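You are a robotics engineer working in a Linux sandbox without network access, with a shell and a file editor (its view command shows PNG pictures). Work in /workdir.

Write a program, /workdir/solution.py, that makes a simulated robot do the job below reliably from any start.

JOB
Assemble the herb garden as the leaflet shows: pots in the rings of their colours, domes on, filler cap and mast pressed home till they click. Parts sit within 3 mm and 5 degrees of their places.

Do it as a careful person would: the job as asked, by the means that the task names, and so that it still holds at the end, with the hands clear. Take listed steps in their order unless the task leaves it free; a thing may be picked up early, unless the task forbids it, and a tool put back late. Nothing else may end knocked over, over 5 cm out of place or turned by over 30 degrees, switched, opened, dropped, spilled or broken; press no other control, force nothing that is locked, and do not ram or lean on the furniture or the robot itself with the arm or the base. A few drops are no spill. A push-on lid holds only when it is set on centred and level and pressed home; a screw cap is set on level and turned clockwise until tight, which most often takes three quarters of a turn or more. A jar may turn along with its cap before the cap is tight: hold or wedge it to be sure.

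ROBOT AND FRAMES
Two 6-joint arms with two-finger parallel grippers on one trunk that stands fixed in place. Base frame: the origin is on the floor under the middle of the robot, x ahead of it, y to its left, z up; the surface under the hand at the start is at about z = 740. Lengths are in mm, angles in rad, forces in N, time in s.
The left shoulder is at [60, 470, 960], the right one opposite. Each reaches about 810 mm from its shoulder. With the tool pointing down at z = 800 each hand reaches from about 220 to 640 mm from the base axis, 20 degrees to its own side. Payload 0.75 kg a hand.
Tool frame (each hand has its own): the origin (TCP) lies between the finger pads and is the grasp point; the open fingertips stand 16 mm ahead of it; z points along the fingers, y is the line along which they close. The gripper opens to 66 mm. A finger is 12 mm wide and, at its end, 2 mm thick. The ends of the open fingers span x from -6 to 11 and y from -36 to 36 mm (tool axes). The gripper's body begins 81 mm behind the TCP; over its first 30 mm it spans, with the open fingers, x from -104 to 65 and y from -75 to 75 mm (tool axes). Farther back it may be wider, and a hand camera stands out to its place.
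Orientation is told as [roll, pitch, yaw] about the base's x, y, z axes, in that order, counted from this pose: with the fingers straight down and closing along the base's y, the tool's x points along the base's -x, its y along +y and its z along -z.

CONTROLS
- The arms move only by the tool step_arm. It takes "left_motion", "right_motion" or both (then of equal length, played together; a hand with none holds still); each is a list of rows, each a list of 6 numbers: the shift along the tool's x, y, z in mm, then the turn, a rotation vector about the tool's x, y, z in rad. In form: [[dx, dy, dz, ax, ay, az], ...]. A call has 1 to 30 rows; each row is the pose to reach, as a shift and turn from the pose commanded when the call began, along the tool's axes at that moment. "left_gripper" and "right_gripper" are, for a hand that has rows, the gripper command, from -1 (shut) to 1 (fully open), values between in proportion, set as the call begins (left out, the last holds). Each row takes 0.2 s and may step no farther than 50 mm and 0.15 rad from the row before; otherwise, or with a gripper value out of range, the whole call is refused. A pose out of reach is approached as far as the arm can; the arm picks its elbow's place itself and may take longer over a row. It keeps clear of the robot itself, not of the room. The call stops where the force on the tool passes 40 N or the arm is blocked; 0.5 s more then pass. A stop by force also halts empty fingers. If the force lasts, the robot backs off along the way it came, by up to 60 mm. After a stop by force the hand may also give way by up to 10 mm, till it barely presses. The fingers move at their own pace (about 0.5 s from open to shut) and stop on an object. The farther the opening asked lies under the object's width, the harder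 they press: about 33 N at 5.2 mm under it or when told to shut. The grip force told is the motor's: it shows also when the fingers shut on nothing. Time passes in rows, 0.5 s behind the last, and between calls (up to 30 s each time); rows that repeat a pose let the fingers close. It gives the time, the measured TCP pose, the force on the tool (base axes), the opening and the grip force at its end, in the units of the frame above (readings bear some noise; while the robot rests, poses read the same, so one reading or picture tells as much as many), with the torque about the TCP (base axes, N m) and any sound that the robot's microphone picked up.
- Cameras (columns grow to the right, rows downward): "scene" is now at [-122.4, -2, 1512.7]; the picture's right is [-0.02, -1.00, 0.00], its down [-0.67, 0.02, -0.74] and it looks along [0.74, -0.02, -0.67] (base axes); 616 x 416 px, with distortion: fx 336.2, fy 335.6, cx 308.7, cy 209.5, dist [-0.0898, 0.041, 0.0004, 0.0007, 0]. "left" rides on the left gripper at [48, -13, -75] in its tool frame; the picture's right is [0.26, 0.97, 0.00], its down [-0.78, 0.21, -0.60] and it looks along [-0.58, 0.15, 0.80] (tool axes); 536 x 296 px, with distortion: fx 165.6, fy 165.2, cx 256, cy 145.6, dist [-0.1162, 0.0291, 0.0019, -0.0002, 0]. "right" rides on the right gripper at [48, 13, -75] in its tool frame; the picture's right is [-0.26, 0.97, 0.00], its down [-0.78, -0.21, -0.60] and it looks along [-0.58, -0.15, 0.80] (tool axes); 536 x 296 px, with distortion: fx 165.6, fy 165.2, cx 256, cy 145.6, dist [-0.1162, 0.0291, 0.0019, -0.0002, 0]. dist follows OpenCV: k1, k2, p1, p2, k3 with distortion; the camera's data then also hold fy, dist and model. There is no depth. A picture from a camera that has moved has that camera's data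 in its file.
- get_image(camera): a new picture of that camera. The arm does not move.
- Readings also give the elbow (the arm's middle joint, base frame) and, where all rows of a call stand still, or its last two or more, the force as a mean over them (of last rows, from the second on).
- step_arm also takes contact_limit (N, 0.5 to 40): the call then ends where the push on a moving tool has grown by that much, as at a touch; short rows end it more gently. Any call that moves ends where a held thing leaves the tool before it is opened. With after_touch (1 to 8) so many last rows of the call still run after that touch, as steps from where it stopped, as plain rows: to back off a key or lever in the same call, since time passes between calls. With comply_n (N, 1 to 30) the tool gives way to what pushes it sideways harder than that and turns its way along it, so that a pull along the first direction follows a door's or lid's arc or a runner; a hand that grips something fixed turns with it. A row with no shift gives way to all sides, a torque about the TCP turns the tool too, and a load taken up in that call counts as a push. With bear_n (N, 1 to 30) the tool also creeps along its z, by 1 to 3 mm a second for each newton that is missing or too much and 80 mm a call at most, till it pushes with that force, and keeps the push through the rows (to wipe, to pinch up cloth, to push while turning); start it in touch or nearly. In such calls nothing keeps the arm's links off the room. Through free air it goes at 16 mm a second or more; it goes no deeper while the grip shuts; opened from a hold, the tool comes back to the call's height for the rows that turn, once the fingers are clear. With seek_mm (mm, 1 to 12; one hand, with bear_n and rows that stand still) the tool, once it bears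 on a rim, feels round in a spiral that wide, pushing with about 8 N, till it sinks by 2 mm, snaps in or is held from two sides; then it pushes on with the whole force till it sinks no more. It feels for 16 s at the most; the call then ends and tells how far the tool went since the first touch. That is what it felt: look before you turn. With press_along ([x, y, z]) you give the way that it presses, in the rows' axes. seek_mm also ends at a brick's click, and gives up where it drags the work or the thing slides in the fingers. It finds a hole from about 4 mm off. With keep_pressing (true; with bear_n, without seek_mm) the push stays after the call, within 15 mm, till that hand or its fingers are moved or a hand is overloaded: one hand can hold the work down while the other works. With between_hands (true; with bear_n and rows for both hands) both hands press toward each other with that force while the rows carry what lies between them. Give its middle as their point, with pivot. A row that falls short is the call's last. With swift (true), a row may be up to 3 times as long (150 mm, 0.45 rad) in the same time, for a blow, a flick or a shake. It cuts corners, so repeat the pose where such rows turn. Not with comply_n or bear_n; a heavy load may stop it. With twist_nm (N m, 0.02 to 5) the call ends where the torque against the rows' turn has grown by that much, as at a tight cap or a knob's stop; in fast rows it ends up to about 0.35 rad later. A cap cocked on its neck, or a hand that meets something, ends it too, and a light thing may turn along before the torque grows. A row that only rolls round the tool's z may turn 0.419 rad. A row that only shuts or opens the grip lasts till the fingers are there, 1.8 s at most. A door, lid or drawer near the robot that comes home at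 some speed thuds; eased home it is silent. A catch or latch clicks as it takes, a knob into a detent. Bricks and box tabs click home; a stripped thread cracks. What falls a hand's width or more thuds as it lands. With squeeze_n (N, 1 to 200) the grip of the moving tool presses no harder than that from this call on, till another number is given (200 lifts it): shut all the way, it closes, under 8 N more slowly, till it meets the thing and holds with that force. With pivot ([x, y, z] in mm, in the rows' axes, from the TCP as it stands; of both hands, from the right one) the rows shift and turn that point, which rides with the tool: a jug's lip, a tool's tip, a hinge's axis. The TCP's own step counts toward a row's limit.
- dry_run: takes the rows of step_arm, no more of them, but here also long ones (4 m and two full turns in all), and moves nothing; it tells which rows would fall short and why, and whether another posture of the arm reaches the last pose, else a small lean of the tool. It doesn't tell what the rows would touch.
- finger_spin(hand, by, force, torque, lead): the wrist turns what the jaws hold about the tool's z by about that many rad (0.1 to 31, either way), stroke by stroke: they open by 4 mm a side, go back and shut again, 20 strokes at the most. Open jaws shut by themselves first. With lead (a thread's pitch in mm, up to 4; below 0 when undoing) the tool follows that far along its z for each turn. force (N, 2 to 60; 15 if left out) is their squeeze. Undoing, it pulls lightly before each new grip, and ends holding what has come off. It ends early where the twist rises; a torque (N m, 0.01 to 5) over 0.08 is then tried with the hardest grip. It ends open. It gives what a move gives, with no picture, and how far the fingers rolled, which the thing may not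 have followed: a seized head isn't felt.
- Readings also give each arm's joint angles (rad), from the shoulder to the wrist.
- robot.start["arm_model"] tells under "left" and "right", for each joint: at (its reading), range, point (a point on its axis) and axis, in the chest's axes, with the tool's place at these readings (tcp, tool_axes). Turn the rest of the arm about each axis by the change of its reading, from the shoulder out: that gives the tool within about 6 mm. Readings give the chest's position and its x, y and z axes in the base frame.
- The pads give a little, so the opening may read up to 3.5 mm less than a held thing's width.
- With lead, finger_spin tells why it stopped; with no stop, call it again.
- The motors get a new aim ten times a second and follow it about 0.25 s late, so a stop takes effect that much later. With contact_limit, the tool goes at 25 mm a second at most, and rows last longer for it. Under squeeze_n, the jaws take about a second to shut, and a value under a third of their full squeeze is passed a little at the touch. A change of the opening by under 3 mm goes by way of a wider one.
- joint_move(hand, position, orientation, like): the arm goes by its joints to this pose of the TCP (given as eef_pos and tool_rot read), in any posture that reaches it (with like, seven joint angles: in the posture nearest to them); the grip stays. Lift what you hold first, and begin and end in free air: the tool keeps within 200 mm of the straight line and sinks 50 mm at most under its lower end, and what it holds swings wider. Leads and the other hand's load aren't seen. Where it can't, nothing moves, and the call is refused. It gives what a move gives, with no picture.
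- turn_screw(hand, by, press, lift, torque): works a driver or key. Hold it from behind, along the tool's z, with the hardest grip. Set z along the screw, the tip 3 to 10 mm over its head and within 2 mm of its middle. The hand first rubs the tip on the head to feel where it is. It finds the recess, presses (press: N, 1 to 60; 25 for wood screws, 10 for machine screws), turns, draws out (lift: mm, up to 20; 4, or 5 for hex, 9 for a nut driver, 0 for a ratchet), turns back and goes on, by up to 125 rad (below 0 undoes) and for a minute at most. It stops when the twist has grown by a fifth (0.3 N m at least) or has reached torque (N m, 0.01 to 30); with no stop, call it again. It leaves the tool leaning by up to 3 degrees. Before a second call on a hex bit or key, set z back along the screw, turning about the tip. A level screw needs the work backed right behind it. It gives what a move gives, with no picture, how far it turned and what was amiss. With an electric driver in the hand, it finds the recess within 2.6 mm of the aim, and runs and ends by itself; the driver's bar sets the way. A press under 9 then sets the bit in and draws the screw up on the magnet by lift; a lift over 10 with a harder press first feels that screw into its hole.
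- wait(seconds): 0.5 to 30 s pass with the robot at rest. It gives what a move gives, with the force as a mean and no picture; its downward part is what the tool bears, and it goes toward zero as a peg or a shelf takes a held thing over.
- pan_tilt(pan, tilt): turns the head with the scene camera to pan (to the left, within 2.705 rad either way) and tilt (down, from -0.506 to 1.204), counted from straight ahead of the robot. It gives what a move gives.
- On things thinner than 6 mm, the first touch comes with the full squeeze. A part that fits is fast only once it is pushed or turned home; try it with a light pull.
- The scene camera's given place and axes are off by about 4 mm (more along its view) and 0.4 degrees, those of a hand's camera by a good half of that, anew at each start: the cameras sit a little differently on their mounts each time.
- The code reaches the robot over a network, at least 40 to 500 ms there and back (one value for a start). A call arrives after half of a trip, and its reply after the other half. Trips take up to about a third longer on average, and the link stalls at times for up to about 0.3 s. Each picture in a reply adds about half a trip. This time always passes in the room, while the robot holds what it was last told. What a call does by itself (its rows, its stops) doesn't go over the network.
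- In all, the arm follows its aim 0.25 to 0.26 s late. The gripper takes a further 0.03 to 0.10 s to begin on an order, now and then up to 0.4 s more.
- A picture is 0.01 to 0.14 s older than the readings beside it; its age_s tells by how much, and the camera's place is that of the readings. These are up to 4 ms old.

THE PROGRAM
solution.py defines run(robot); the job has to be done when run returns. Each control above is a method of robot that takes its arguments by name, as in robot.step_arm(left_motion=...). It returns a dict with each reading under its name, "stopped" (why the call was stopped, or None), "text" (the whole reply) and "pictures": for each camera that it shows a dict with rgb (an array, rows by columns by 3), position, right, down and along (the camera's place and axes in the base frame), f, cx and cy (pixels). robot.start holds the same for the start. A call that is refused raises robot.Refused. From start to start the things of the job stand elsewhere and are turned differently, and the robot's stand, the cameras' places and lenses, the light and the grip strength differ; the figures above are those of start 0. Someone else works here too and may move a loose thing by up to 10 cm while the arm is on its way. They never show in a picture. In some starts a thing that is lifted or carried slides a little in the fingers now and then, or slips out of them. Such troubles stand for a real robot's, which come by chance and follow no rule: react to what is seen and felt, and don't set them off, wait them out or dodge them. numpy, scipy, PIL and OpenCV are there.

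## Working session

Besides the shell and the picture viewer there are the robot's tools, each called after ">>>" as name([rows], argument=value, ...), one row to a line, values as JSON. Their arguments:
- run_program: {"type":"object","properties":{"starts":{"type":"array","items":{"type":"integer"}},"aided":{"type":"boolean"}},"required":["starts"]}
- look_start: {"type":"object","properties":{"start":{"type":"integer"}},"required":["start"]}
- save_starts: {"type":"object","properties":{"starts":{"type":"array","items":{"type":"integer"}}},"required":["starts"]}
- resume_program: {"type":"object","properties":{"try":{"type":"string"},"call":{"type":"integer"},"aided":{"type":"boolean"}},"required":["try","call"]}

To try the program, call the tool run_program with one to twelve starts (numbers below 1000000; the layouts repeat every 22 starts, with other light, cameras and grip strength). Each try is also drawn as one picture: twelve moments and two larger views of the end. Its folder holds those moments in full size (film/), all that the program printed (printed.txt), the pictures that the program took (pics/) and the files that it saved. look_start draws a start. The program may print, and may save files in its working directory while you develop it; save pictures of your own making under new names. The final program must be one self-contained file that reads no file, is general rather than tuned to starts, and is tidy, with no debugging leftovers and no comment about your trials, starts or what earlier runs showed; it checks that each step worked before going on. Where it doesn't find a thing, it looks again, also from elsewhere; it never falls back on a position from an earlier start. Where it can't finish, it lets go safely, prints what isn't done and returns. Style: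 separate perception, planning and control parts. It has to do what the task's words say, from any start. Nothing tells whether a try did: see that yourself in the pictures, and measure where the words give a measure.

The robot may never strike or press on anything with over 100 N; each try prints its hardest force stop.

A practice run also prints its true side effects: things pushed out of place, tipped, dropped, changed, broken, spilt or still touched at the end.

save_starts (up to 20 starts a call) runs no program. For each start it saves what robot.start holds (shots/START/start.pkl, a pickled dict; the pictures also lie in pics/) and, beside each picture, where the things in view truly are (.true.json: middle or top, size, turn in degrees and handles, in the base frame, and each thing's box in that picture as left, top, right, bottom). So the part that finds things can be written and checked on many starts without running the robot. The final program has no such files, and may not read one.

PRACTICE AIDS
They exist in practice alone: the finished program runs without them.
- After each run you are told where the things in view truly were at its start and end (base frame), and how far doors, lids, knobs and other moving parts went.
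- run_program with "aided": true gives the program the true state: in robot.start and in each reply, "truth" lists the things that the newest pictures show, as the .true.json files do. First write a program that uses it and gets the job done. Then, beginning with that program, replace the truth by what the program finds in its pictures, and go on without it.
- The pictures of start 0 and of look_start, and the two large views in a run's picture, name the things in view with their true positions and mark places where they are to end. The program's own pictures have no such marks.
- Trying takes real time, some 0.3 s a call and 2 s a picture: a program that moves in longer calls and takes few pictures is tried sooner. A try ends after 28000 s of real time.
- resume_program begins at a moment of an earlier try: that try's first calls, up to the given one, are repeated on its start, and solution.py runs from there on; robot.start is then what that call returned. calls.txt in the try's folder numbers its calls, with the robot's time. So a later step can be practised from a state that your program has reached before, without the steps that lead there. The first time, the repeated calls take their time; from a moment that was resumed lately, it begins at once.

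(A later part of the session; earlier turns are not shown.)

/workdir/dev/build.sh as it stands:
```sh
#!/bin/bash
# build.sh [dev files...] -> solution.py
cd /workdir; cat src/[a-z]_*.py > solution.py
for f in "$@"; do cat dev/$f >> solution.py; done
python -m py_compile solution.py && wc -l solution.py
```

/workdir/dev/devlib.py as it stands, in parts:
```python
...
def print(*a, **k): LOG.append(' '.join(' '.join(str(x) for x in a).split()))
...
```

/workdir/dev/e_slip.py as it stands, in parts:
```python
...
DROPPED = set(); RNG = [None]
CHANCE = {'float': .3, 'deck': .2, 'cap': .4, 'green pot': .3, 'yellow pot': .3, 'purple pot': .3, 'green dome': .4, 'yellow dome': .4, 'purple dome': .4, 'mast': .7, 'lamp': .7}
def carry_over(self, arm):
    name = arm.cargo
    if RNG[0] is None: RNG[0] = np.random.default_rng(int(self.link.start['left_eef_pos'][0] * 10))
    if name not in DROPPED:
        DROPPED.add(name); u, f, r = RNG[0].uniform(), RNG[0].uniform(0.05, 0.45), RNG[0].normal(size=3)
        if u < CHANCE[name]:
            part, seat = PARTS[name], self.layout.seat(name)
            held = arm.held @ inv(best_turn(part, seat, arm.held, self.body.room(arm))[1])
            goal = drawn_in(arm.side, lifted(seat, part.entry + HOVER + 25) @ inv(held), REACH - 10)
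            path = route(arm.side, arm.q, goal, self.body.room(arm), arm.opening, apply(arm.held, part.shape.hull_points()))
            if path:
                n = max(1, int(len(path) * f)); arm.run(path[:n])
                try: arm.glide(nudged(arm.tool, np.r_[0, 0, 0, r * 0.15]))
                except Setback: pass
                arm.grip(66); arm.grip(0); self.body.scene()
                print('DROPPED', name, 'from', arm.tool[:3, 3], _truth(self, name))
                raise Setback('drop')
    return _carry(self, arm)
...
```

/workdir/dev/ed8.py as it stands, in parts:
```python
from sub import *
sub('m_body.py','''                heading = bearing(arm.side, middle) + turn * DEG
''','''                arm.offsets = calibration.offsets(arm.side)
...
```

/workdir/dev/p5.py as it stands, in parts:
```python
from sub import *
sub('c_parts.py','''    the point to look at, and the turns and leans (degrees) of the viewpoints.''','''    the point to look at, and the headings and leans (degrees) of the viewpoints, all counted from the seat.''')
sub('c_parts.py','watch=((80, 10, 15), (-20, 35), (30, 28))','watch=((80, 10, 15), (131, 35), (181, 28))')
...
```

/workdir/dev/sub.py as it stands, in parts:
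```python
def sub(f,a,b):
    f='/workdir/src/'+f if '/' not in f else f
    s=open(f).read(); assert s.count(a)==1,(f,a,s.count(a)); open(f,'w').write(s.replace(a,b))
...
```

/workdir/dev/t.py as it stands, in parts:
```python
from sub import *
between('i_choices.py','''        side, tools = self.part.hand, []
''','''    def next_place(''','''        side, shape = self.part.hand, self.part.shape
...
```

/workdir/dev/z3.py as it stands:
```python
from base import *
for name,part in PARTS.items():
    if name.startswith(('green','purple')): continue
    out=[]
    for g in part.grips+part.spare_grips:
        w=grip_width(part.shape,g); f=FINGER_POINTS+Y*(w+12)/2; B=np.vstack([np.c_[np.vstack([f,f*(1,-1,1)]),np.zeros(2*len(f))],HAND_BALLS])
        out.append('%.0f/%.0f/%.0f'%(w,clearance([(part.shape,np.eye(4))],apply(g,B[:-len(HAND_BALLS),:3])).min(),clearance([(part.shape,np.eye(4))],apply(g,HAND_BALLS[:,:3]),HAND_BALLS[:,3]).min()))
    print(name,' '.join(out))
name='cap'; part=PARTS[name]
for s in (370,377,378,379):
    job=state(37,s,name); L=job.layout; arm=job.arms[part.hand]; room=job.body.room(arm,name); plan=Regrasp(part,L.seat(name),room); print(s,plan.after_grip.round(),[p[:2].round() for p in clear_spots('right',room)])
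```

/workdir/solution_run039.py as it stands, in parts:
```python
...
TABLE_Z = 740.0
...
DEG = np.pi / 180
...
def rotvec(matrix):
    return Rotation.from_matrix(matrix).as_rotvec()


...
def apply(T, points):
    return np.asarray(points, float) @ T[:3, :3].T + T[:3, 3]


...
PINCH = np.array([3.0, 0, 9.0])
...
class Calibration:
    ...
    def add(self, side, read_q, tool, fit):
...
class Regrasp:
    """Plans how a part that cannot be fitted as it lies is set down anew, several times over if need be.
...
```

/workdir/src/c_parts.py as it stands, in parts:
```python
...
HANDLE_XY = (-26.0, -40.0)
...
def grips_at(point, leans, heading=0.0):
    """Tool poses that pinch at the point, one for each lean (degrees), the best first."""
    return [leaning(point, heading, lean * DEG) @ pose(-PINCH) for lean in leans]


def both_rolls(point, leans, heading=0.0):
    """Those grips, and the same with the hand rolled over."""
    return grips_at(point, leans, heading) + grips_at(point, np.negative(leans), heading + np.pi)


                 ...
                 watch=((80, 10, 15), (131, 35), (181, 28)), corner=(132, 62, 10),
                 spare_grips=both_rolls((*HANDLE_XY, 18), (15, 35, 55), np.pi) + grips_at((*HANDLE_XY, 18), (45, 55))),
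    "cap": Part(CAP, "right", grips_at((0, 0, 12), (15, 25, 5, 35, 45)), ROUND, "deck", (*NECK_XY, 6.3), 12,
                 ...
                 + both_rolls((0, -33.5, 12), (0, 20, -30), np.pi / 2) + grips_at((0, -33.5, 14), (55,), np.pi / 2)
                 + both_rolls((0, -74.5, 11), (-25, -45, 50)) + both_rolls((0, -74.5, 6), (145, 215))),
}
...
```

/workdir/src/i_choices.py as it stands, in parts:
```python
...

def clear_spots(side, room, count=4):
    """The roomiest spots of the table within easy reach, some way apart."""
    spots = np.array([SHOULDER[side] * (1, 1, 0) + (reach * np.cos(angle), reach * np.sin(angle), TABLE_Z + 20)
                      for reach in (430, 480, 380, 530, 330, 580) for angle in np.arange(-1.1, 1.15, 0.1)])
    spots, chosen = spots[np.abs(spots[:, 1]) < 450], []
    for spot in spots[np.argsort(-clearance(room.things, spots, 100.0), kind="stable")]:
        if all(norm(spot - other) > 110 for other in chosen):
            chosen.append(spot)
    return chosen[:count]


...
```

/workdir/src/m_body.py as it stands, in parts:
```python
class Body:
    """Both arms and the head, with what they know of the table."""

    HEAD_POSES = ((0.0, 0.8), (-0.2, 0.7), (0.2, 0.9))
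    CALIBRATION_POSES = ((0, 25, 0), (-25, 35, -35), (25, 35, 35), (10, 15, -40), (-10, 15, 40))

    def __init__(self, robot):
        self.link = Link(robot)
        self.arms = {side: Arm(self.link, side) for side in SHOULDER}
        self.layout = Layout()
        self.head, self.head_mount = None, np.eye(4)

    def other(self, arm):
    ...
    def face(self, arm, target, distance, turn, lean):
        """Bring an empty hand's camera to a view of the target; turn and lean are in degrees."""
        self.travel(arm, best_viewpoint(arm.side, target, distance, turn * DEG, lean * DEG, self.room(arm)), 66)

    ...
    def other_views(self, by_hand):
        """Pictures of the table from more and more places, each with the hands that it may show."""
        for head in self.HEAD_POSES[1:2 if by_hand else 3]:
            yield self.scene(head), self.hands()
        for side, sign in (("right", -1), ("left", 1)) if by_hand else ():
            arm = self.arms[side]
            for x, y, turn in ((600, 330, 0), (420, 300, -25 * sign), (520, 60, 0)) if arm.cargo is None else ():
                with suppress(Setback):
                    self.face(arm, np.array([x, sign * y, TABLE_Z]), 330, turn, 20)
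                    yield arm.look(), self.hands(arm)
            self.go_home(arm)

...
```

```bash
cd /workdir/dev; python - <<'E'
from sub import *
sub('c_parts.py','''                 + both_rolls((0, -74.5, 11), (-25, -45, 50)) + both_rolls((0, -74.5, 6), (145, 215))),''','''                 + both_rolls((32, -74.5, 11), (20, 42), np.pi) + both_rolls((-32, -74.5, 11), (20,))
                 + both_rolls((32, -74.5, 3), (145,), np.pi) + both_rolls((-32, -74.5, 3), (145,))),''')
sub('c_parts.py','''                 spare_grips=both_rolls((*HANDLE_XY, 18), (15, 35, 55), np.pi) + grips_at((*HANDLE_XY, 18), (45, 55))),''','''                 spare_grips=both_rolls((*HANDLE_XY, 18), (15, 35), np.pi) + grips_at((*HANDLE_XY, 18), (55,), np.pi)
                 + grips_at((*HANDLE_XY, 18), (45, 55))),''')
sub('i_choices.py','def clear_spots(side, room, count=4):','def clear_spots(side, room, count=6):')
E
python z3.py | grep -e "^lamp" -e "^3"; (timeout 560 python grip_mc.py cap deck > a.txt &  timeout 560 python grip_mc.py lamp > b.txt; wait); cat a.txt b.txt; grep -A25 "DROPPED mast" ../runs/038_start394/log.txt | cut -c1-200
```

```text
lamp 22/5/17 22/6/24 22/3/19 22/6/32 38/6/29 38/6/18 38/6/44 22/2/34 24/4/32 22/4/50 22/3/17 24/6/29 22/3/50 22/3/50 22/6/49 22/3/35 22/5/50 22/6/50 22/3/23 22/1/24 38/6/50 38/6/18 38/6/49 38/6/19 38/6/50 38/6/49 38/6/34 38/6/31 38/6/34 38/6/31
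370 [ 3.  5.  3.  7.  7. 18. 17. 17. 19. 18. 17. 29. 33. 50. 28. 51. 49.] [array([ 497., -171.]), array([ 265., -212.]), array([ 566., -313.]), array([ 375., -372.]), array([ 637., -412.]), array([ 437., -264.])]
377 [ 3.  5.  3.  7.  7. 19. 17. 17. 19. 17. 17. 28. 33. 50. 26. 54. 52.] [array([ 539., -143.]), array([ 530., -375.]), array([ 265., -212.]), array([ 383., -404.]), array([ 389., -193.]), array([ 637., -412.])]
378 [ 3.  5.  3.  7.  7. 18. 20. 17. 23. 20. 22. 30. 35. 53. 30. 57. 54.] [array([ 497., -171.]), array([ 290., -233.]), array([ 471., -343.]), array([ 579., -365.]), array([ 232., -131.]), array([358., -94.])]
379 [ 3.  5.  3.  7.  7. 18. 16. 17. 19. 16. 17. 20. 26. 43. 26. 47. 45.] [array([ 471., -343.]), array([504., -96.]), array([ 388., -437.]), array([ 456., -199.]), array([ 232., -131.]), array([ 587., -417.])]
cap {0: np.float64(1.0), 90: np.float64(0.98), 180: np.float64(1.0)} plan 2.9s after [ 3.  5.  3.  7.  7. 18. 16. 17. 19. 16. 17. 20. 26. 43. 26. 47. 45.]
   (tilt,dist,dir,gap) [(90, 451, -41, 2)]
deck {0: np.float64(1.0)} plan 0.4s after [ 2.  3.  2.  4. 11. 12.  9.  9. 12. 10. 10.]
   (tilt,dist,dir,gap) []
lamp {0: np.float64(0.95), -90: np.float64(0.87), 170: np.float64(0.88)} plan 3.4s after [ 2.  3.  3.  5.  3.  3.  3. 12. 11. 21. 10. 10. 20. 13. 15. 14. 15. 16. 17.  9. 16. 19. 15. 16. 16. 15. 24. 26. 24. 26.]
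   (tilt,dist,dir,gap) [(-90, 579, -121, 38), (-90, 585, 54, 50), (-90, 699, 107, 50), (-90, 710, -95, 50), (-90, 722, -119, 50), (-90, 727, -101, 50), (-90, 771, 33, 50), (-90, 801, 159, 2), (0, 703, 111, 22), (0, 720, 34, 38), (0, 773, 177, 50), (170, 638, -94, 50), (170, 670, -70, 50), (170, 692, -65, 50), (170, 699, -98, 50), (170, 705, -55, 49), (170, 728, -49, 21), (170, 754, -119, 29)]
DROPPED mast from [ 626.24 -217.44 977.08] [([636.0, -219.0, 895.0], 5)]
mast, attempt 1: drop
SETBACK
v186 holds mast opening 15.5 tilt 4.9 slip [ 5.26 -0.18 12.45] 2.3 mast 0.51/57 | mast 0.87/90 | mast 0.85/86 | mast 0.83/87 | mast 0.45/49 | mast 0.85/89
v187 holds mast opening 15.5 tilt 4.4 slip [ 0.02 0.04 -0.11] 0.0 mast 0.88/93
== mast1: call 467, t=777
v188 search ['trough', 'holder'] missing []
v189 holds mast opening 15.4 tilt 0.9 slip [ 1.48 -0.23 2.07] 1.2 mast 0.70/60 | mast 0.76/65 | mast 0.77/65 | mast 0.37/39 | mast 0.30/39
v190 off [ 1.21 -5.34 71.08] rot [-0.28 1.09 0.99] F [-0.3, 0.1, 0.6] trough 0.95/170 | mast 0.87/161 TRUE [ 2.92 -2.12 70. ] tilt 2
v191 off [ 6.67 -4.13 70.61] rot [-2.27 0.65 1.64] F [-1.0, -1.3, -0.3] trough 0.94/164 | mast 0.89/187 TRUE [ 2.92 -2.12 69. ] tilt 2
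v192 holds mast opening 15.4 tilt 0.5 slip [-0.11 0.02 0.12] 0.6 mast 0.80/78
v193 off [-0.99 -1.57 57.23] rot [-0.11 0.34 0.26] F [1.2, 2.0, 0.8] trough 0.93/159 | mast 0.84/183 TRUE [-1.43 -1.07 55. ] tilt 0
v194 off [ 1.05 0.34 53.51] rot [-0.28 0.25 0.28] F [2.5, 2.3, -0.2] trough 0.95/161 | mast 0.86/188 TRUE [ 0.29 0.36 51. ] tilt 0
v195 off [-1.55 2.16 57.07] rot [ 0.27 -0.05 0.19] F [2.8, 2.3, 0.8] trough 0.94/159 | mast 0.86/186 TRUE [-1.88 0.88 54. ] tilt 1
v196 off [-1.66 1.3 56.78] rot [0.18 0.21 0.19] F [1.0, -1.0, -0.5] trough 0.94/159 | mast 0.85/184 TRUE [-1.66 -0.09 54. ] tilt 0
v197 off [ 0.49 -0.35 52.81] rot [-0.13 0.33 0.38] F [3.5, 2.5, 0.3] trough 0.94/162 | mast 0.85/186 TRUE [-0.46 -0.84 50. ] tilt 0
v198 off [ 0.7 -0.41 52.38] rot [-0.19 -0.16 0.32] F [2.3, 1.8, -0.3] trough 0.94/165 | mast 0.81/164 TRUE [-0.23 -1.82 50. ] tilt 0
v199 holds mast opening 15.4 tilt 3.8 slip [-0.17 -0.07 0.14] 0.4 mast 0.72/77 | mast 0.79/78 | mast 0.79/79 | mast 0.47/61 | mast 0.42/56
v200 off [-0.61 0.51 45.3 ] rot [-0.15 -0.49 -0.3 ] F [1.1, 1.0, 0.0] trough 0.95/163 | mast 0.83/172 TRUE [-0.46 -0.84 42. ] tilt 0
v201 holds mast opening 15.4 tilt 3.9 slip [-0.2 -0.05 0.19] 0.5 mast 0.68/72 | mast 0.79/81 | mast 0.79/82 | mast 0.41/56 | mast 0.40/52
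v202 off [-0.72 0.58 40.93] rot [-0.05 -0.65 -0.33] F [2.0, 1.8, 0.9] trough 0.95/164 | mast 0.80/169 | mast 0.80/169 TRUE [-0.46 -0.84 38. ] tilt 1
v203 holds mast opening 15.4 tilt 4.3 slip [-0.21 -0.09 0.26] 0.3 mast 0.79/84 | mast 0.78/77 | mast 0.78/77 | mast 0.39/51 | mast 0.41/51
v204 off [ 1.2 0.56 29.72] rot [-0.58 -0.49 -0.22] F [-2.6, 0.2, 0.7] trough 0.95/163 | mast 0.79/163 | mast 0.77/161 TRUE [-0.46 -0.84 27. ] tilt 0
v205 holds mast opening 15.4 tilt 4.2 slip [-0.18 -0.04 0.22] 1.4 mast 0.74/82 | mast 0.77/72 | mast 0.78/74 | mast 0.39/50 | mast 0.39/48
v206 off [-0.95 0.7 23.5 ] rot [ 0.5 -0.29 0.07] F [-0.4, 0.5, 2.0] trough 0.94/161 | mast 0.74/163 | mast 0.74/163 TRUE [-1.66 -0.09 20. ] tilt 1
INSERT mast True
```

```bash
cd /workdir/dev; python - <<'E'
s=open('e_slip.py').read()
s=s.replace("""    if RNG[0] is None: RNG[0] = np.random.default_rng(int(self.link.start['left_eef_pos'][0] * 10))
""","""    if RNG[0] is None:
        RNG[0] = np.random.default_rng(int(self.link.start['left_eef_pos'][0] * 10) + int(self.link.start['pictures']['scene']['rgb'].sum())); FORCE[0] = RNG[0].uniform() < 0.35
""")
s+='''FORCE = [False]; FORCED = set()
_ng = Regrasp.next_grip
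def next_grip(self, lies):
    force = FORCE[0] and id(self.part) not in FORCED; FORCED.add(id(self.part))
    if force: SKEWS.reverse()
    r = _ng(self, lies)
    if force: SKEWS.reverse()
    if r: print('REGRIP', 'forced' * force, 'skew', rotvec((inv(r[1]) @ r[0])[:3, :3]) / DEG, 'at', apply(r[1], PINCH), 'lean in part %.0f' % (np.arccos(-r[1][2, 2]) / DEG))
    return r
Regrasp.next_grip = next_grip
'''
s=s.replace("'float': .3, 'deck': .2, 'cap': .4","'float': .5, 'deck': .2, 'cap': .6")
open('e_slip.py','w').write(s)
E
echo "RESUME = None" > cfg.py; ./build.sh devlib.py cfg.py e_slip.py; rm -f ../runs/03[4-6]_*/log.pkl
```

```text
2513 solution.py
```

```bash
cd /workdir/dev; python - <<'E'
from sub import *
sub('m_body.py','''            for x, y, turn in ((600, 330, 0), (420, 300, -25 * sign), (520, 60, 0)) if arm.cargo is None else ():
                with suppress(Setback):
                    self.face(arm, np.array([x, sign * y, TABLE_Z]), 330, turn, 20)''','''            for x, y, turn in self.LOOKOUTS if arm.cargo is None else ():
                with suppress(Setback):
                    self.face(arm, np.array([x, sign * y, TABLE_Z]), 330, sign * turn, 20)''')
sub('m_body.py','''    CALIBRATION_POSES =''','''    LOOKOUTS = ((600, 330, 0), (420, 300, -25), (520, 60, 0), (270, 230, 0))
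    CALIBRATION_POSES =''')
E
./build.sh devlib.py cfg.py e_slip.py
```

```text
2514 solution.py
```

>>> run_program(starts=[399,400,401,402,403,404,405,406,407,408,409,410], aided=true)

```text
start 399: the program ran to its end; ended at 1025 s after 656 calls; force stops 0; side effects: none; picture: runs/040_start399/film.png
truly, at the start (base frame, mm): herb trough middle [566.0, -15.0, 776.0], turned -78.0 degrees; float gauge middle [366.0, -145.0, 781.0], turned -120.0 degrees; pot deck middle [396.0, 311.0, 755.0], turned -101.0 degrees; basil pot middle [358.0, -292.0, 777.0], turned -51.0 degrees; seedling dome middle [462.0, -457.0, 761.0], turned -56.0 degrees; thyme pot middle [540.0, -260.0, 777.0], turned -75.0 degrees; seedling dome middle [677.0, -347.0, 761.0], turned -92.0 degrees; sage pot middle [451.0, -299.0, 777.0], turned -87.0 degrees; seedling dome middle [621.0, -468.0, 761.0], turned -109.0 degrees; grow lamp middle [629.0, 341.0, 755.0], turned -100.0 degrees; filler cap middle [598.0, -363.0, 748.0], turned -92.0 degrees; lamp mast middle [648.0, -253.0, 863.0], turned -104.0 degrees
truly, at the end (base frame, mm): herb trough middle [384.0, -2.0, 776.0], turned -89.0 degrees; float gauge middle [396.0, -106.0, 791.0], turned 151.0 degrees; pot deck middle [365.0, -3.0, 817.0], turned -89.0 degrees; basil pot middle [378.0, 89.0, 799.0], turned 34.0 degrees; seedling dome middle [376.0, 88.0, 834.0], turned -25.0 degrees; thyme pot middle [378.0, 23.0, 799.0], turned -43.0 degrees; seedling dome middle [377.0, 22.0, 834.0], turned -69.0 degrees; sage pot middle [379.0, -44.0, 799.0], turned -55.0 degrees; seedling dome middle [379.0, -44.0, 834.0], turned -48.0 degrees; grow lamp middle [413.0, -2.0, 976.0], turned -89.0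 degrees; filler cap middle [338.0, -107.0, 817.0], turned 171.0 degrees; lamp mast middle [453.0, -2.0, 877.0], turned 1.0 degrees
failed: []

start 400: the program ran to its end; ended at 1321 s after 715 calls; force stops 0; side effects: none; picture: runs/040_start400/film.png
truly, at the start (base frame, mm): herb trough middle [579.0, -43.0, 776.0], turned -94.0 degrees; float gauge middle [502.0, -223.0, 781.0], turned -84.0 degrees; pot deck middle [454.0, 285.0, 755.0], turned -65.0 degrees; basil pot middle [361.0, -415.0, 777.0], turned -59.0 degrees; seedling dome middle [454.0, -475.0, 761.0], turned -100.0 degrees; thyme pot middle [560.0, -296.0, 777.0], turned -91.0 degrees; seedling dome middle [647.0, -357.0, 761.0], turned -73.0 degrees; sage pot middle [389.0, -240.0, 777.0], turned -109.0 degrees; seedling dome middle [531.0, -421.0, 761.0], turned -90.0 degrees; grow lamp middle [665.0, 276.0, 755.0], turned -104.0 degrees; filler cap middle [572.0, -358.0, 748.0], turned -92.0 degrees; lamp mast middle [639.0, -245.0, 863.0], turned -91.0 degrees; mast holder middle [639.0, -245.0, 760.0], turned -91.0 degrees
truly, at the end (base frame, mm): herb trough middle [376.0, -26.0, 776.0], turned -108.0 degrees; float gauge middle [354.0, -128.0, 791.0], turned 20.0 degrees; pot deck middle [358.0, -21.0, 817.0], turned -108.0 degrees; basil pot middle [399.0, 62.0, 799.0], turned 57.0 degrees; seedling dome middle [398.0, 62.0, 834.0], turned -96.0 degrees; thyme pot middle [379.0, -1.0, 799.0], turned -38.0 degrees; seedling dome middle [378.0, -1.0, 834.0], turned 131.0 degrees; sage pot middle [358.0, -64.0, 799.0], turned -96.0 degrees; seedling dome middle [358.0, -64.0, 834.0], turned -63.0 degrees; grow lamp middle [405.0, -35.0, 976.0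], turned -109.0 degrees; filler cap middle [299.0, -111.0, 817.0], turned -77.0 degrees; lamp mast middle [442.0, -48.0, 877.0], turned -109.0 degrees
failed: []

start 401: the program ran to its end; ended at 1138 s after 567 calls; force stops 0; side effects: none; picture: runs/040_start401/film.png
truly, at the start (base frame, mm): herb trough middle [530.0, -39.0, 776.0], turned -80.0 degrees; float gauge middle [360.0, -109.0, 781.0], turned -99.0 degrees; pot deck middle [492.0, 305.0, 755.0], turned -99.0 degrees; basil pot middle [348.0, -302.0, 777.0], turned -55.0 degrees; seedling dome middle [474.0, -476.0, 761.0], turned -77.0 degrees; thyme pot middle [544.0, -243.0, 777.0], turned -75.0 degrees; seedling dome middle [611.0, -352.0, 761.0], turned -78.0 degrees; sage pot middle [339.0, -210.0, 777.0], turned -106.0 degrees; seedling dome middle [640.0, -457.0, 761.0], turned -75.0 degrees; grow lamp middle [711.0, 262.0, 755.0], turned -111.0 degrees; filler cap middle [454.0, -379.0, 748.0], turned -55.0 degrees; lamp mast middle [648.0, -251.0, 863.0], turned -95.0 degrees; mast holder middle [648.0, -251.0, 760.0], turned -95.0 degrees
truly, at the end (base frame, mm): herb trough middle [371.0, -1.0, 776.0], turned -90.0 degrees; float gauge middle [383.0, -105.0, 791.0], turned -113.0 degrees; pot deck middle [352.0, -1.0, 817.0], turned -90.0 degrees; basil pot middle [366.0, 90.0, 799.0], turned 101.0 degrees; seedling dome middle [365.0, 90.0, 834.0], turned -61.0 degrees; thyme pot middle [366.0, 24.0, 799.0], turned -139.0 degrees; seedling dome middle [365.0, 24.0, 834.0], turned -33.0 degrees; sage pot middle [366.0, -42.0, 799.0], turned -90.0 degrees; seedling dome middle [365.0, -43.0, 834.0], turned -9.0 degrees; grow lamp middle [761.0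, 246.0, 755.0], turned -110.0 degrees; filler cap middle [324.0, -105.0, 817.0], turned 52.0 degrees; lamp mast middle [440.0, 0.0, 877.0], turned 0.0 degrees
failed: ['lamp']

start 402: the program ran to its end; ended at 1180 s after 611 calls; force stops 0; side effects: none; picture: runs/040_start402/film.png
truly, at the start (base frame, mm): herb trough middle [506.0, -43.0, 776.0], turned -97.0 degrees; float gauge middle [521.0, -230.0, 781.0], turned -79.0 degrees; pot deck middle [405.0, 277.0, 755.0], turned -57.0 degrees; basil pot middle [401.0, -430.0, 777.0], turned -68.0 degrees; seedling dome middle [510.0, -444.0, 761.0], turned -105.0 degrees; thyme pot middle [591.0, -267.0, 777.0], turned -84.0 degrees; seedling dome middle [614.0, -348.0, 761.0], turned -104.0 degrees; sage pot middle [483.0, -300.0, 777.0], turned -86.0 degrees; seedling dome middle [697.0, -449.0, 761.0], turned -68.0 degrees; grow lamp middle [612.0, 315.0, 755.0], turned -96.0 degrees; filler cap middle [535.0, -365.0, 748.0], turned -86.0 degrees; lamp mast middle [686.0, -256.0, 863.0], turned -83.0 degrees; mast holder middle [686.0, -256.0, 760.0], turned -83.0 degrees
truly, at the end (base frame, mm): herb trough middle [381.0, -20.0, 776.0], turned -101.0 degrees; float gauge middle [371.0, -124.0, 791.0], turned -11.0 degrees; pot deck middle [362.0, -17.0, 817.0], turned -101.0 degrees; basil pot middle [393.0, 70.0, 799.0], turned 25.0 degrees; seedling dome middle [393.0, 69.0, 834.0], turned -86.0 degrees; thyme pot middle [380.0, 5.0, 799.0], turned -24.0 degrees; seedling dome middle [367.0, -60.0, 834.0], turned -70.0 degrees; sage pot middle [367.0, -60.0, 799.0], turned -177.0 degrees; seedling dome middle [379.0, 5.0, 834.0], turned 153.0 degrees; grow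 lamp middle [410.0, -26.0, 976.0], turned -102.0 degrees; filler cap middle [314.0, -114.0, 817.0], turned -37.0 degrees; lamp mast middle [449.0, -34.0, 877.0], turned -12.0 degrees
failed: []

start 403: the program ran to its end; ended at 1227 s after 616 calls; force stops 0; side effects: none; picture: runs/040_start403/film.png
truly, at the start (base frame, mm): herb trough middle [550.0, -40.0, 776.0], turned -79.0 degrees; float gauge middle [355.0, -167.0, 781.0], turned -88.0 degrees; pot deck middle [394.0, 297.0, 755.0], turned -73.0 degrees; basil pot middle [417.0, -421.0, 777.0], turned -118.0 degrees; seedling dome middle [538.0, -464.0, 761.0], turned -97.0 degrees; thyme pot middle [559.0, -252.0, 777.0], turned -78.0 degrees; seedling dome middle [631.0, -346.0, 761.0], turned -100.0 degrees; sage pot middle [390.0, -276.0, 777.0], turned -94.0 degrees; seedling dome middle [710.0, -454.0, 761.0], turned -86.0 degrees; grow lamp middle [652.0, 341.0, 755.0], turned -108.0 degrees; filler cap middle [473.0, -303.0, 748.0], turned -126.0 degrees; lamp mast middle [650.0, -254.0, 863.0], turned -95.0 degrees
truly, at the end (base frame, mm): herb trough middle [380.0, -5.0, 776.0], turned -90.0 degrees; float gauge middle [390.0, -109.0, 791.0], turned -129.0 degrees; pot deck middle [360.0, -4.0, 817.0], turned -90.0 degrees; basil pot middle [375.0, 88.0, 799.0], turned -129.0 degrees; seedling dome middle [375.0, 88.0, 834.0], turned -68.0 degrees; thyme pot middle [374.0, 22.0, 799.0], turned -53.0 degrees; seedling dome middle [374.0, 21.0, 834.0], turned -56.0 degrees; sage pot middle [373.0, -44.0, 799.0], turned -80.0 degrees; seedling dome middle [373.0, -45.0, 834.0], turned 60.0 degrees; grow lamp middle [410.0, -5.0, 976.0], turned -91.0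 degrees; filler cap middle [332.0, -108.0, 817.0], turned -81.0 degrees; lamp mast middle [449.0, -5.0, 877.0], turned 179.0 degrees
failed: []

start 404: the program ran to its end; ended at 1528 s after 760 calls; force stops 0; side effects: none; picture: runs/040_start404/film.png
truly, at the start (base frame, mm): herb trough middle [558.0, -15.0, 776.0], turned -90.0 degrees; float gauge middle [339.0, -120.0, 781.0], turned -52.0 degrees; pot deck middle [447.0, 306.0, 755.0], turned -110.0 degrees; basil pot middle [376.0, -350.0, 777.0], turned -108.0 degrees; seedling dome middle [487.0, -435.0, 761.0], turned -83.0 degrees; thyme pot middle [543.0, -229.0, 777.0], turned -118.0 degrees; seedling dome middle [646.0, -339.0, 761.0], turned -103.0 degrees; sage pot middle [332.0, -198.0, 777.0], turned -93.0 degrees; seedling dome middle [635.0, -424.0, 761.0], turned -70.0 degrees; grow lamp middle [681.0, 274.0, 755.0], turned -60.0 degrees; filler cap middle [427.0, -250.0, 748.0], turned -66.0 degrees; lamp mast middle [642.0, -244.0, 863.0], turned -92.0 degrees; mast holder middle [642.0, -244.0, 760.0], turned -92.0 degrees
truly, at the end (base frame, mm): herb trough middle [382.0, -15.0, 776.0], turned -102.0 degrees; float gauge middle [371.0, -119.0, 791.0], turned -92.0 degrees; pot deck middle [365.0, -11.0, 817.0], turned -102.0 degrees; basil pot middle [398.0, 75.0, 799.0], turned -113.0 degrees; seedling dome middle [383.0, 11.0, 834.0], turned -20.0 degrees; thyme pot middle [384.0, 11.0, 799.0], turned -69.0 degrees; seedling dome middle [397.0, 75.0, 834.0], turned 2.0 degrees; sage pot middle [370.0, -53.0, 799.0], turned -99.0 degrees; seedling dome middle [370.0, -51.0, 834.0], turned 141.0 degrees; grow lamp middle [411.0, -22.0,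 976.0], turned -102.0 degrees; filler cap middle [315.0, -107.0, 817.0], turned -29.0 degrees; lamp mast middle [450.0, -30.0, 877.0], turned -12.0 degrees
failed: []

start 405: the program ran to its end; ended at 1014 s after 556 calls; force stops 0; side effects: none; picture: runs/040_start405/film.png
truly, at the start (base frame, mm): herb trough middle [579.0, -30.0, 776.0], turned -101.0 degrees; float gauge middle [467.0, -257.0, 781.0], turned -93.0 degrees; pot deck middle [425.0, 319.0, 755.0], turned -71.0 degrees; basil pot middle [457.0, -423.0, 777.0], turned -68.0 degrees; seedling dome middle [552.0, -457.0, 761.0], turned -123.0 degrees; thyme pot middle [579.0, -234.0, 777.0], turned -82.0 degrees; seedling dome middle [669.0, -350.0, 761.0], turned -62.0 degrees; sage pot middle [390.0, -330.0, 777.0], turned -60.0 degrees; seedling dome middle [654.0, -423.0, 761.0], turned -86.0 degrees; grow lamp middle [645.0, 270.0, 755.0], turned -91.0 degrees; filler cap middle [501.0, -346.0, 748.0], turned -86.0 degrees; lamp mast middle [666.0, -263.0, 863.0], turned -83.0 degrees; mast holder middle [666.0, -263.0, 760.0], turned -83.0 degrees
truly, at the end (base frame, mm): herb trough middle [383.0, -19.0, 776.0], turned -108.0 degrees; float gauge middle [362.0, -122.0, 791.0], turned -94.0 degrees; pot deck middle [365.0, -13.0, 817.0], turned -108.0 degrees; basil pot middle [406.0, 70.0, 799.0], turned -72.0 degrees; seedling dome middle [365.0, -55.0, 834.0], turned -66.0 degrees; thyme pot middle [386.0, 8.0, 799.0], turned -72.0 degrees; seedling dome middle [385.0, 7.0, 834.0], turned -34.0 degrees; sage pot middle [366.0, -55.0, 799.0], turned -74.0 degrees; seedling dome middle [406.0, 70.0, 834.0], turned -28.0 degrees; grow lamp middle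 [412.0, -28.0, 976.0], turned -109.0 degrees; filler cap middle [307.0, -103.0, 817.0], turned -45.0 degrees; lamp mast middle [450.0, -40.0, 877.0], turned -109.0 degrees
failed: []

start 406: the program ran to its end; ended at 1106 s after 565 calls; force stops 0; side effects: none; picture: runs/040_start406/film.png
truly, at the start (base frame, mm): herb trough middle [590.0, -9.0, 776.0], turned -100.0 degrees; float gauge middle [354.0, -183.0, 781.0], turned -127.0 degrees; pot deck middle [477.0, 318.0, 755.0], turned -89.0 degrees; basil pot middle [406.0, -414.0, 777.0], turned -70.0 degrees; seedling dome middle [547.0, -451.0, 761.0], turned -116.0 degrees; thyme pot middle [552.0, -273.0, 777.0], turned -72.0 degrees; seedling dome middle [635.0, -325.0, 761.0], turned -98.0 degrees; sage pot middle [461.0, -327.0, 777.0], turned -96.0 degrees; seedling dome middle [730.0, -373.0, 761.0], turned -95.0 degrees; grow lamp middle [645.0, 340.0, 755.0], turned -88.0 degrees; filler cap middle [527.0, -360.0, 748.0], turned -91.0 degrees; lamp mast middle [663.0, -224.0, 863.0], turned -110.0 degrees
truly, at the end (base frame, mm): herb trough middle [379.0, -13.0, 776.0], turned -108.0 degrees; float gauge middle [358.0, -116.0, 791.0], turned -117.0 degrees; pot deck middle [360.0, -8.0, 817.0], turned -108.0 degrees; basil pot middle [402.0, 75.0, 799.0], turned -87.0 degrees; seedling dome middle [499.0, -557.0, 761.0], turned 59.0 degrees; thyme pot middle [381.0, 12.0, 799.0], turned -20.0 degrees; seedling dome middle [381.0, 12.0, 834.0], turned -55.0 degrees; sage pot middle [361.0, -50.0, 799.0], turned -53.0 degrees; seedling dome middle [360.0, -51.0, 834.0], turned -23.0 degrees; grow lamp middle [645.0, 340.0, 755.0], turned -88.0 degrees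; filler cap middle [302.0, -98.0, 817.0], turned -49.0 degrees; lamp mast middle [649.0, -195.0, 788.0], turned -119.0 degrees
failed: ['green dome', 'mast']

start 407: the program ran to its end; ended at 1069 s after 641 calls; force stops 0; side effects: none; picture: runs/040_start407/film.png
truly, at the start (base frame, mm): herb trough middle [586.0, -11.0, 776.0], turned -76.0 degrees; float gauge middle [382.0, -119.0, 781.0], turned -85.0 degrees; pot deck middle [429.0, 320.0, 755.0], turned -101.0 degrees; basil pot middle [373.0, -304.0, 777.0], turned -114.0 degrees; seedling dome middle [445.0, -407.0, 761.0], turned -79.0 degrees; thyme pot middle [552.0, -246.0, 777.0], turned -93.0 degrees; seedling dome middle [724.0, -363.0, 761.0], turned -69.0 degrees; sage pot middle [460.0, -334.0, 777.0], turned -89.0 degrees; seedling dome middle [649.0, -469.0, 761.0], turned -64.0 degrees; grow lamp middle [646.0, 287.0, 755.0], turned -84.0 degrees; filler cap middle [569.0, -392.0, 748.0], turned -110.0 degrees; lamp mast middle [651.0, -236.0, 863.0], turned -101.0 degrees; mast holder middle [651.0, -236.0, 760.0], turned -101.0 degrees
truly, at the end (base frame, mm): herb trough middle [379.0, 1.0, 776.0], turned -90.0 degrees; float gauge middle [390.0, -103.0, 791.0], turned 88.0 degrees; pot deck middle [361.0, 0.0, 817.0], turned -90.0 degrees; basil pot middle [376.0, 91.0, 799.0], turned 163.0 degrees; seedling dome middle [375.0, 91.0, 834.0], turned -167.0 degrees; thyme pot middle [376.0, 25.0, 799.0], turned -81.0 degrees; seedling dome middle [375.0, 25.0, 834.0], turned -24.0 degrees; sage pot middle [375.0, -40.0, 799.0], turned -48.0 degrees; seedling dome middle [374.0, -42.0, 834.0], turned -18.0 degrees; grow lamp middle [646.0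, 287.0, 755.0], turned -84.0 degrees; filler cap middle [332.0, -104.0, 817.0], turned -65.0 degrees; lamp mast middle [710.0, -94.0, 748.0], turned 165.0 degrees
failed: ['mast']

start 408: the program ran to its end; ended at 1012 s after 621 calls; force stops 0; side effects: none; picture: runs/040_start408/film.png
truly, at the start (base frame, mm): herb trough middle [533.0, -23.0, 776.0], turned -113.0 degrees; float gauge middle [428.0, -241.0, 781.0], turned -97.0 degrees; pot deck middle [440.0, 310.0, 755.0], turned -88.0 degrees; basil pot middle [445.0, -442.0, 777.0], turned -125.0 degrees; seedling dome middle [548.0, -478.0, 761.0], turned -78.0 degrees; thyme pot middle [531.0, -237.0, 777.0], turned -100.0 degrees; seedling dome middle [619.0, -353.0, 761.0], turned -91.0 degrees; sage pot middle [358.0, -244.0, 777.0], turned -75.0 degrees; seedling dome middle [619.0, -448.0, 761.0], turned -95.0 degrees; grow lamp middle [637.0, 299.0, 755.0], turned -82.0 degrees; filler cap middle [448.0, -321.0, 748.0], turned -117.0 degrees; lamp mast middle [626.0, -264.0, 863.0], turned -80.0 degrees; mast holder middle [626.0, -264.0, 760.0], turned -80.0 degrees
truly, at the end (base frame, mm): herb trough middle [380.0, -28.0, 776.0], turned -113.0 degrees; float gauge middle [350.0, -128.0, 791.0], turned 10.0 degrees; pot deck middle [364.0, -21.0, 817.0], turned -113.0 degrees; basil pot middle [413.0, 59.0, 799.0], turned -20.0 degrees; seedling dome middle [413.0, 58.0, 834.0], turned 9.0 degrees; thyme pot middle [387.0, -2.0, 799.0], turned -77.0 degrees; seedling dome middle [386.0, -2.0, 834.0], turned -69.0 degrees; sage pot middle [361.0, -63.0, 799.0], turned -66.0 degrees; seedling dome middle [361.0, -64.0, 834.0], turned -55.0 degrees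; grow lamp middle [408.0, -40.0, 976.0], turned -113.0 degrees; filler cap middle [298.0, -106.0, 817.0], turned -95.0 degrees; lamp mast middle [444.0, -55.0, 877.0], turned 157.0 degrees; mast holder middle [611.0, -292.0, 760.0], turned -100.0 degrees
failed: []

start 409: the program ran to its end; ended at 1322 s after 796 calls; force stops 0; side effects: none; picture: runs/040_start409/film.png
truly, at the start (base frame, mm): herb trough middle [507.0, -27.0, 776.0], turned -120.0 degrees; float gauge middle [454.0, -234.0, 781.0], turned -95.0 degrees; pot deck middle [443.0, 314.0, 755.0], turned -83.0 degrees; basil pot middle [346.0, -281.0, 777.0], turned -124.0 degrees; seedling dome middle [448.0, -476.0, 761.0], turned -103.0 degrees; thyme pot middle [528.0, -242.0, 777.0], turned -100.0 degrees; seedling dome middle [714.0, -361.0, 761.0], turned -110.0 degrees; sage pot middle [442.0, -306.0, 777.0], turned -59.0 degrees; seedling dome middle [551.0, -428.0, 761.0], turned -122.0 degrees; grow lamp middle [628.0, 348.0, 755.0], turned -72.0 degrees; filler cap middle [457.0, -390.0, 748.0], turned -83.0 degrees; lamp mast middle [628.0, -261.0, 863.0], turned -95.0 degrees; mast holder middle [628.0, -261.0, 760.0], turned -95.0 degrees
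truly, at the end (base frame, mm): herb trough middle [379.0, -28.0, 776.0], turned -114.0 degrees; float gauge middle [348.0, -128.0, 791.0], turned -66.0 degrees; pot deck middle [362.0, -22.0, 817.0], turned -114.0 degrees; basil pot middle [412.0, 56.0, 799.0], turned -39.0 degrees; seedling dome middle [384.0, -5.0, 834.0], turned -41.0 degrees; thyme pot middle [385.0, -5.0, 799.0], turned -59.0 degrees; seedling dome middle [358.0, -65.0, 834.0], turned -104.0 degrees; sage pot middle [359.0, -65.0, 799.0], turned -35.0 degrees; seedling dome middle [411.0, 55.0, 834.0], turned -100.0 degrees; grow lamp middle [406.0, -40.0, 976.0], turned -114.0 degrees; filler cap middle [295.0, -106.0, 817.0], turned -85.0 degrees; lamp mast middle [442.0, -56.0, 877.0], turned -24.0 degrees; mast holder middle [627.0, -261.0, 760.0], turned -95.0 degrees
failed: []

start 410: the program ran to its end; ended at 1731 s after 861 calls; force stops 0; side effects: hg dome1 on the floor; picture: runs/040_start410/film.png
truly, at the start (base frame, mm): herb trough middle [542.0, -12.0, 776.0], turned -101.0 degrees; float gauge middle [425.0, -214.0, 781.0], turned -66.0 degrees; pot deck middle [539.0, 337.0, 755.0], turned -93.0 degrees; basil pot middle [386.0, -418.0, 777.0], turned -68.0 degrees; seedling dome middle [491.0, -440.0, 761.0], turned -91.0 degrees; thyme pot middle [541.0, -230.0, 777.0], turned -78.0 degrees; seedling dome middle [645.0, -335.0, 761.0], turned -81.0 degrees; sage pot middle [343.0, -225.0, 777.0], turned -71.0 degrees; seedling dome middle [636.0, -404.0, 761.0], turned -92.0 degrees; grow lamp middle [737.0, 289.0, 755.0], turned -58.0 degrees; filler cap middle [464.0, -292.0, 748.0], turned -83.0 degrees; lamp mast middle [628.0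, -253.0, 863.0], turned -85.0 degrees; mast holder middle [628.0, -253.0, 760.0], turned -85.0 degrees
truly, at the end (base frame, mm): herb trough middle [384.0, -11.0, 776.0], turned -108.0 degrees; float gauge middle [363.0, -113.0, 791.0], turned 0.0 degrees; pot deck middle [366.0, -5.0, 817.0], turned -108.0 degrees; basil pot middle [408.0, 78.0, 799.0], turned 43.0 degrees; seedling dome middle [385.0, 14.0, 834.0], turned 12.0 degrees; thyme pot middle [387.0, 14.0, 799.0], turned -74.0 degrees; seedling dome middle [-28.0, -1333.0, 24.0], turned -53.0 degrees; sage pot middle [366.0, -48.0, 799.0], turned 69.0 degrees; seedling dome middle [407.0, 77.0, 834.0], turned 163.0 degrees; grow lamp middle [412.0, -19.0, 978.0], turned -108.0 degrees; filler cap middle [307.0, -95.0, 817.0], turned -56.0 degrees; lamp mast middle [450.0, -32.0, 877.0], turned -108.0 degrees; mast holder middle [627.0, -254.0, 760.0], turned -86.0 degrees
failed: ['purple dome']
```

```bash
cd /workdir/runs; cat 040*/log.txt | grep -c DROPPED; for d in 040_*; do echo "$d: $(grep -E 'attempt [0-9]|REGRIP forced|DROPPED' $d/log.txt | grep -v ': drop$' | sed -E 's/DROPPED (.*) from.*, ([0-9]+)\)\]$/[\1]/; s/, attempt//; s/; the commanded.*//; s/ at \[.*//; s/stopped in row [0-9]+ \([a-z ]*\): //' | tr '\n' ';' | cut -c1-700)"; done; tail -32 040_start410/log.txt | cut -c1-220
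```

```text
58
040_start399: [cap];REGRIP forced skew [ 0. -0. -28.];cap 2: the cap is not where it was;[yellow dome];[lamp];
040_start400: [float];REGRIP forced skew [ 22.4 -0. -28. ];[cap];[green dome];[yellow dome];REGRIP forced skew [-22.4 -0. -0. ];yellow dome 2: the yellow dome is not where it was;[purple dome];REGRIP forced skew [ 22.4 0. -28. ];[mast];REGRIP forced skew [22.4 -0. -0. ];[lamp];
040_start401: [cap];[green pot];[yellow pot];[purple dome];[mast];[lamp];lamp 2: no way to hold the lamp;lamp 3: no way to hold the lamp;lamp 4: no way to hold the lamp;lamp 5: no way to hold the lamp;lamp 6: no way to hold the lamp;
040_start402: [float];yellow pot 1: the yellow pot is not where it was;[purple pot];[yellow dome];REGRIP forced skew [22.4 -0. -0. ];yellow dome 2: the yellow dome is not where it was;[lamp];lamp 2: the lamp has slipped out of the hand;
040_start403: [float];[purple pot];[purple dome];[mast];[lamp];
040_start404: [cap];[green pot];[green dome];green dome 2: the green dome is not where it was;green dome 3: the green dome is not where it was;[purple dome];[lamp];
040_start405: yellow pot 1: the yellow pot is not where it was;[purple pot];[mast];[lamp];
040_start406: [float];REGRIP forced skew [ 22.4 -0. -28. ];[deck];[green dome];REGRIP forced skew [22.4 -0. -0. ];green dome 2: the green dome is not where it was;green dome 3: the green dome is not where it was;green dome 4: the green dome is not where it was;green dome 5: the green dome is not where it was;green dome 6: the green dome is not where it was;[mast];mast 2: the mast is not where it was;mast 3: no way to hold the mast;mast 4: no way to hold the mast;mast 5: the mast is not where it was;mast 6: no way to hold the mast;
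040_start407: [float];green pot 1: the held thing left the tool;[green dome];[purple dome];[mast];mast 2: no way to hold the mast;mast 3: no way to hold the mast;mast 4: no way to hold the mast;mast 5: no way to hold the mast;mast 6: no way to hold the mast;
040_start408: [float];cap 1: the cap is not where it was;[green pot];[green dome];[mast];[lamp];
040_start409: [float];float 2: the float is not seen in the hand;[cap];cap 2: the cap does not go in;cap 3: the cap does not go in;cap 4: the held thing left the tool;[yellow dome];[lamp];
040_start410: [float];[yellow pot];[purple pot];purple pot 2: the purple pot has slipped out of the hand;[green dome];green dome 2: the green dome is not where it was;green dome 3: the green dome is not where it was;green dome 4: the green dome is not where it was;green dome 5: the green dome is not where it was;[yellow dome];[purple dome];purple dome 2: the purple dome is not where it was;purple dome 3: the purple dome is not where it was;purple dome 4: the purple dome is not where it was;purple dome 5: the purple dome is not where it was;purple dome 6: the purple dome is not where it was;[mast];[lamp];lamp 2: the held thing left the tool;
== lamp2: call 792, t=1608
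v297 search ['trough', 'holder', 'lamp'] missing []
v298 search ['lamp'] missing []
inspected lamp [751.43 293.78 755. ] (783 316 740) tilt 0 TRUE [([747.0, 306.0, 755.0], 0)]
v302 close_in lamp [-1.25 -0. 0.54 0.27 0.41 0.11] lean 42 lamp 0.70/155 | lamp 0.76/132 | lamp 0.62/109 | lamp 0.57/101
v303 holds lamp opening 41.4 tilt 1.8 slip [-1.66 -0.31 -1.27] 1.2 lamp 0.56/54 | lamp 0.55/52 | lamp 0.55/52
v304 holds lamp opening 41.4 tilt 2.8 slip [-0.25 0.05 -0.24] 0.3 lamp 0.57/54 | lamp 0.56/53 | lamp 0.55/52
v305 holds lamp opening 41.4 tilt 3.9 slip [-0.27 0.05 -0.28] 0.5 lamp 0.54/50 | lamp 0.54/50 | lamp 0.54/50
v306 holds lamp opening 41.4 tilt 4.7 slip [-0.14 0. -0.13] 0.3 lamp 0.53/49 | lamp 0.53/50 | lamp 0.52/48
v307 holds lamp opening 41.4 tilt 1.2 slip [ 0.14 -0.07 0.11] 0.3 lamp 0.59/106 | lamp 0.57/105 | lamp 0.44/91 | lamp 0.38/68
v308 off [ 1.66 1.2 42.48] rot [ 2.05 -0.57 -0.42] F [-0.2, -0.9, -0.2] trough 0.82/14 | mast 0.78/28 | lamp 0.92/149 TRUE [ 3.07 -0.61 40. ] tilt 4
v309 off [ 2.66 0.4 41.12] rot [ 3.76 -0.68 -0.31] F [-0.3, -0.7, 0.5] trough 0.84/128 | mast 0.82/152 | lamp 0.76/129 | lamp 0.77/131 TRUE [ 3.07 -0.61 39. ] tilt 4
v310 holds lamp opening 41.4 tilt 4.2 slip [0.26 0.06 0.34] 3.1 lamp 0.61/98 | lamp 0.63/99 | lamp 0.62/96 | lamp 0.50/59
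v311 off [ 0.79 0.44 31.45] rot [ 1.25 0.03 -0.14] F [1.1, -1.6, -0.5] trough 0.85/130 | mast 0.79/143 | lamp 0.78/138 | lamp 0.77/137 TRUE [ 0.86 -0.28 30. ] tilt 2
v312 off [-0.56 -0.15 26.35] rot [ 0.75 0.23 -0.18] F [2.4, -3.7, 1.5] trough 0.84/129 | mast 0.82/142 | lamp 0.75/136 | lamp 0.75/136 TRUE [-1.04 -0.9 25. ] tilt 1
v313 off [-0.37 -0.55 26.14] rot [ 0.83 0.22 -0.16] F [2.2, -3.2, -0.4] trough 0.00/0 | mast 0.69/43 | lamp 0.83/133 TRUE [-1.04 -0.9 24. ] tilt 1
v314 holds lamp opening 41.4 tilt 1.0 slip [0.08 0.07 0.14] 0.3 lamp 0.66/115 | lamp 0.64/114 | lamp 0.38/68 | lamp 0.40/71
v315 off [ 0.99 -2.08 21. ] rot [ 0.19 -0.19 0.03] F [2.1, -2.6, 0.8] trough 0.00/0 | mast 0.75/48 | lamp 0.86/151 TRUE [-1.04 -0.9 17. ] tilt 1
v316 holds lamp opening 41.4 tilt 0.5 slip [-0.06 -0.05 -0.08] 0.1 lamp 0.55/106 | lamp 0.58/107 | lamp 0.42/64 | lamp 0.40/78
v317 off [ 1.1 -1.49 11.13] rot [ 0.12 -1.39 0.03] F [0.4, -1.6, 1.8] trough 0.00/0 | mast 0.77/44 | lamp 0.90/158 TRUE [-1.04 -0.9 7. ] tilt 2
v318 holds lamp opening 41.4 tilt 1.6 slip [ 0.96 -0.04 0.92] 1.2 lamp 0.55/64 | lamp 0.49/75 | lamp 0.48/68 | lamp 0.43/70
v319 off [ 1.02 -1.03 7.51] rot [ 0.17 -1.39 -0.24] F [-5.3, 2.7, -1.3] trough 0.00/0 | mast 0.78/47 | lamp 0.93/167 TRUE [-1.04 -0.9 4. ] tilt 2
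v320 holds lamp opening 41.4 tilt 0.3 slip [-1.01 0.01 -1.03] 1.3 lamp 0.65/112 | lamp 0.63/109 | lamp 0.43/50
v321 off [ 1.06 -1.37 4.98] rot [-0.29 -1.21 -0.16] F [1.3, -2.9, 1.7] trough 0.00/0 | mast 0.73/44 | lamp 0.92/164 TRUE [-1.04 -0.9 1. ] tilt 2
INSERT lamp True
v322 seated [ 0.07 0.27 0.34 0.97 -0.42 -0.19] trough 0.00/0 | mast 0.75/49 | lamp 0.97/184
== pressing lamp: call 845, t=1705
v328 close_in lamp [ 0.1 1.51 2.27 0.01 -0.05 -0.16] lean 35 trough 0.00/0 | mast 0.92/13 | lamp 0.96/134 | trough 0.00/0 | mast 0.85/30 | lamp 0.95/145 | trough 0.67/6 | mast 0.89/43 | lamp 0.92/128 | trough 0.00/0 | ma
PRESS 8.3 16 moved [ 1.15 -0.57 -7.92] F [-1.8, -1.1, 5.8] shut
failed: ['purple dome']
{'float': 'TRUE [-0.5 0.05 0. ] tilt 0', 'deck': 'TRUE [-0.14 -0.47 0. ] tilt 0', 'cap': 'TRUE [-0.32 -0.77 0.2 ] tilt 0', 'green pot': 'TRUE [-1.26 0.67 -0.5 ] tilt 0', 'yellow pot': 'TRUE [ 0.1 0.48 -0.5 ] tilt 0', 'pu
real 1337 s
```

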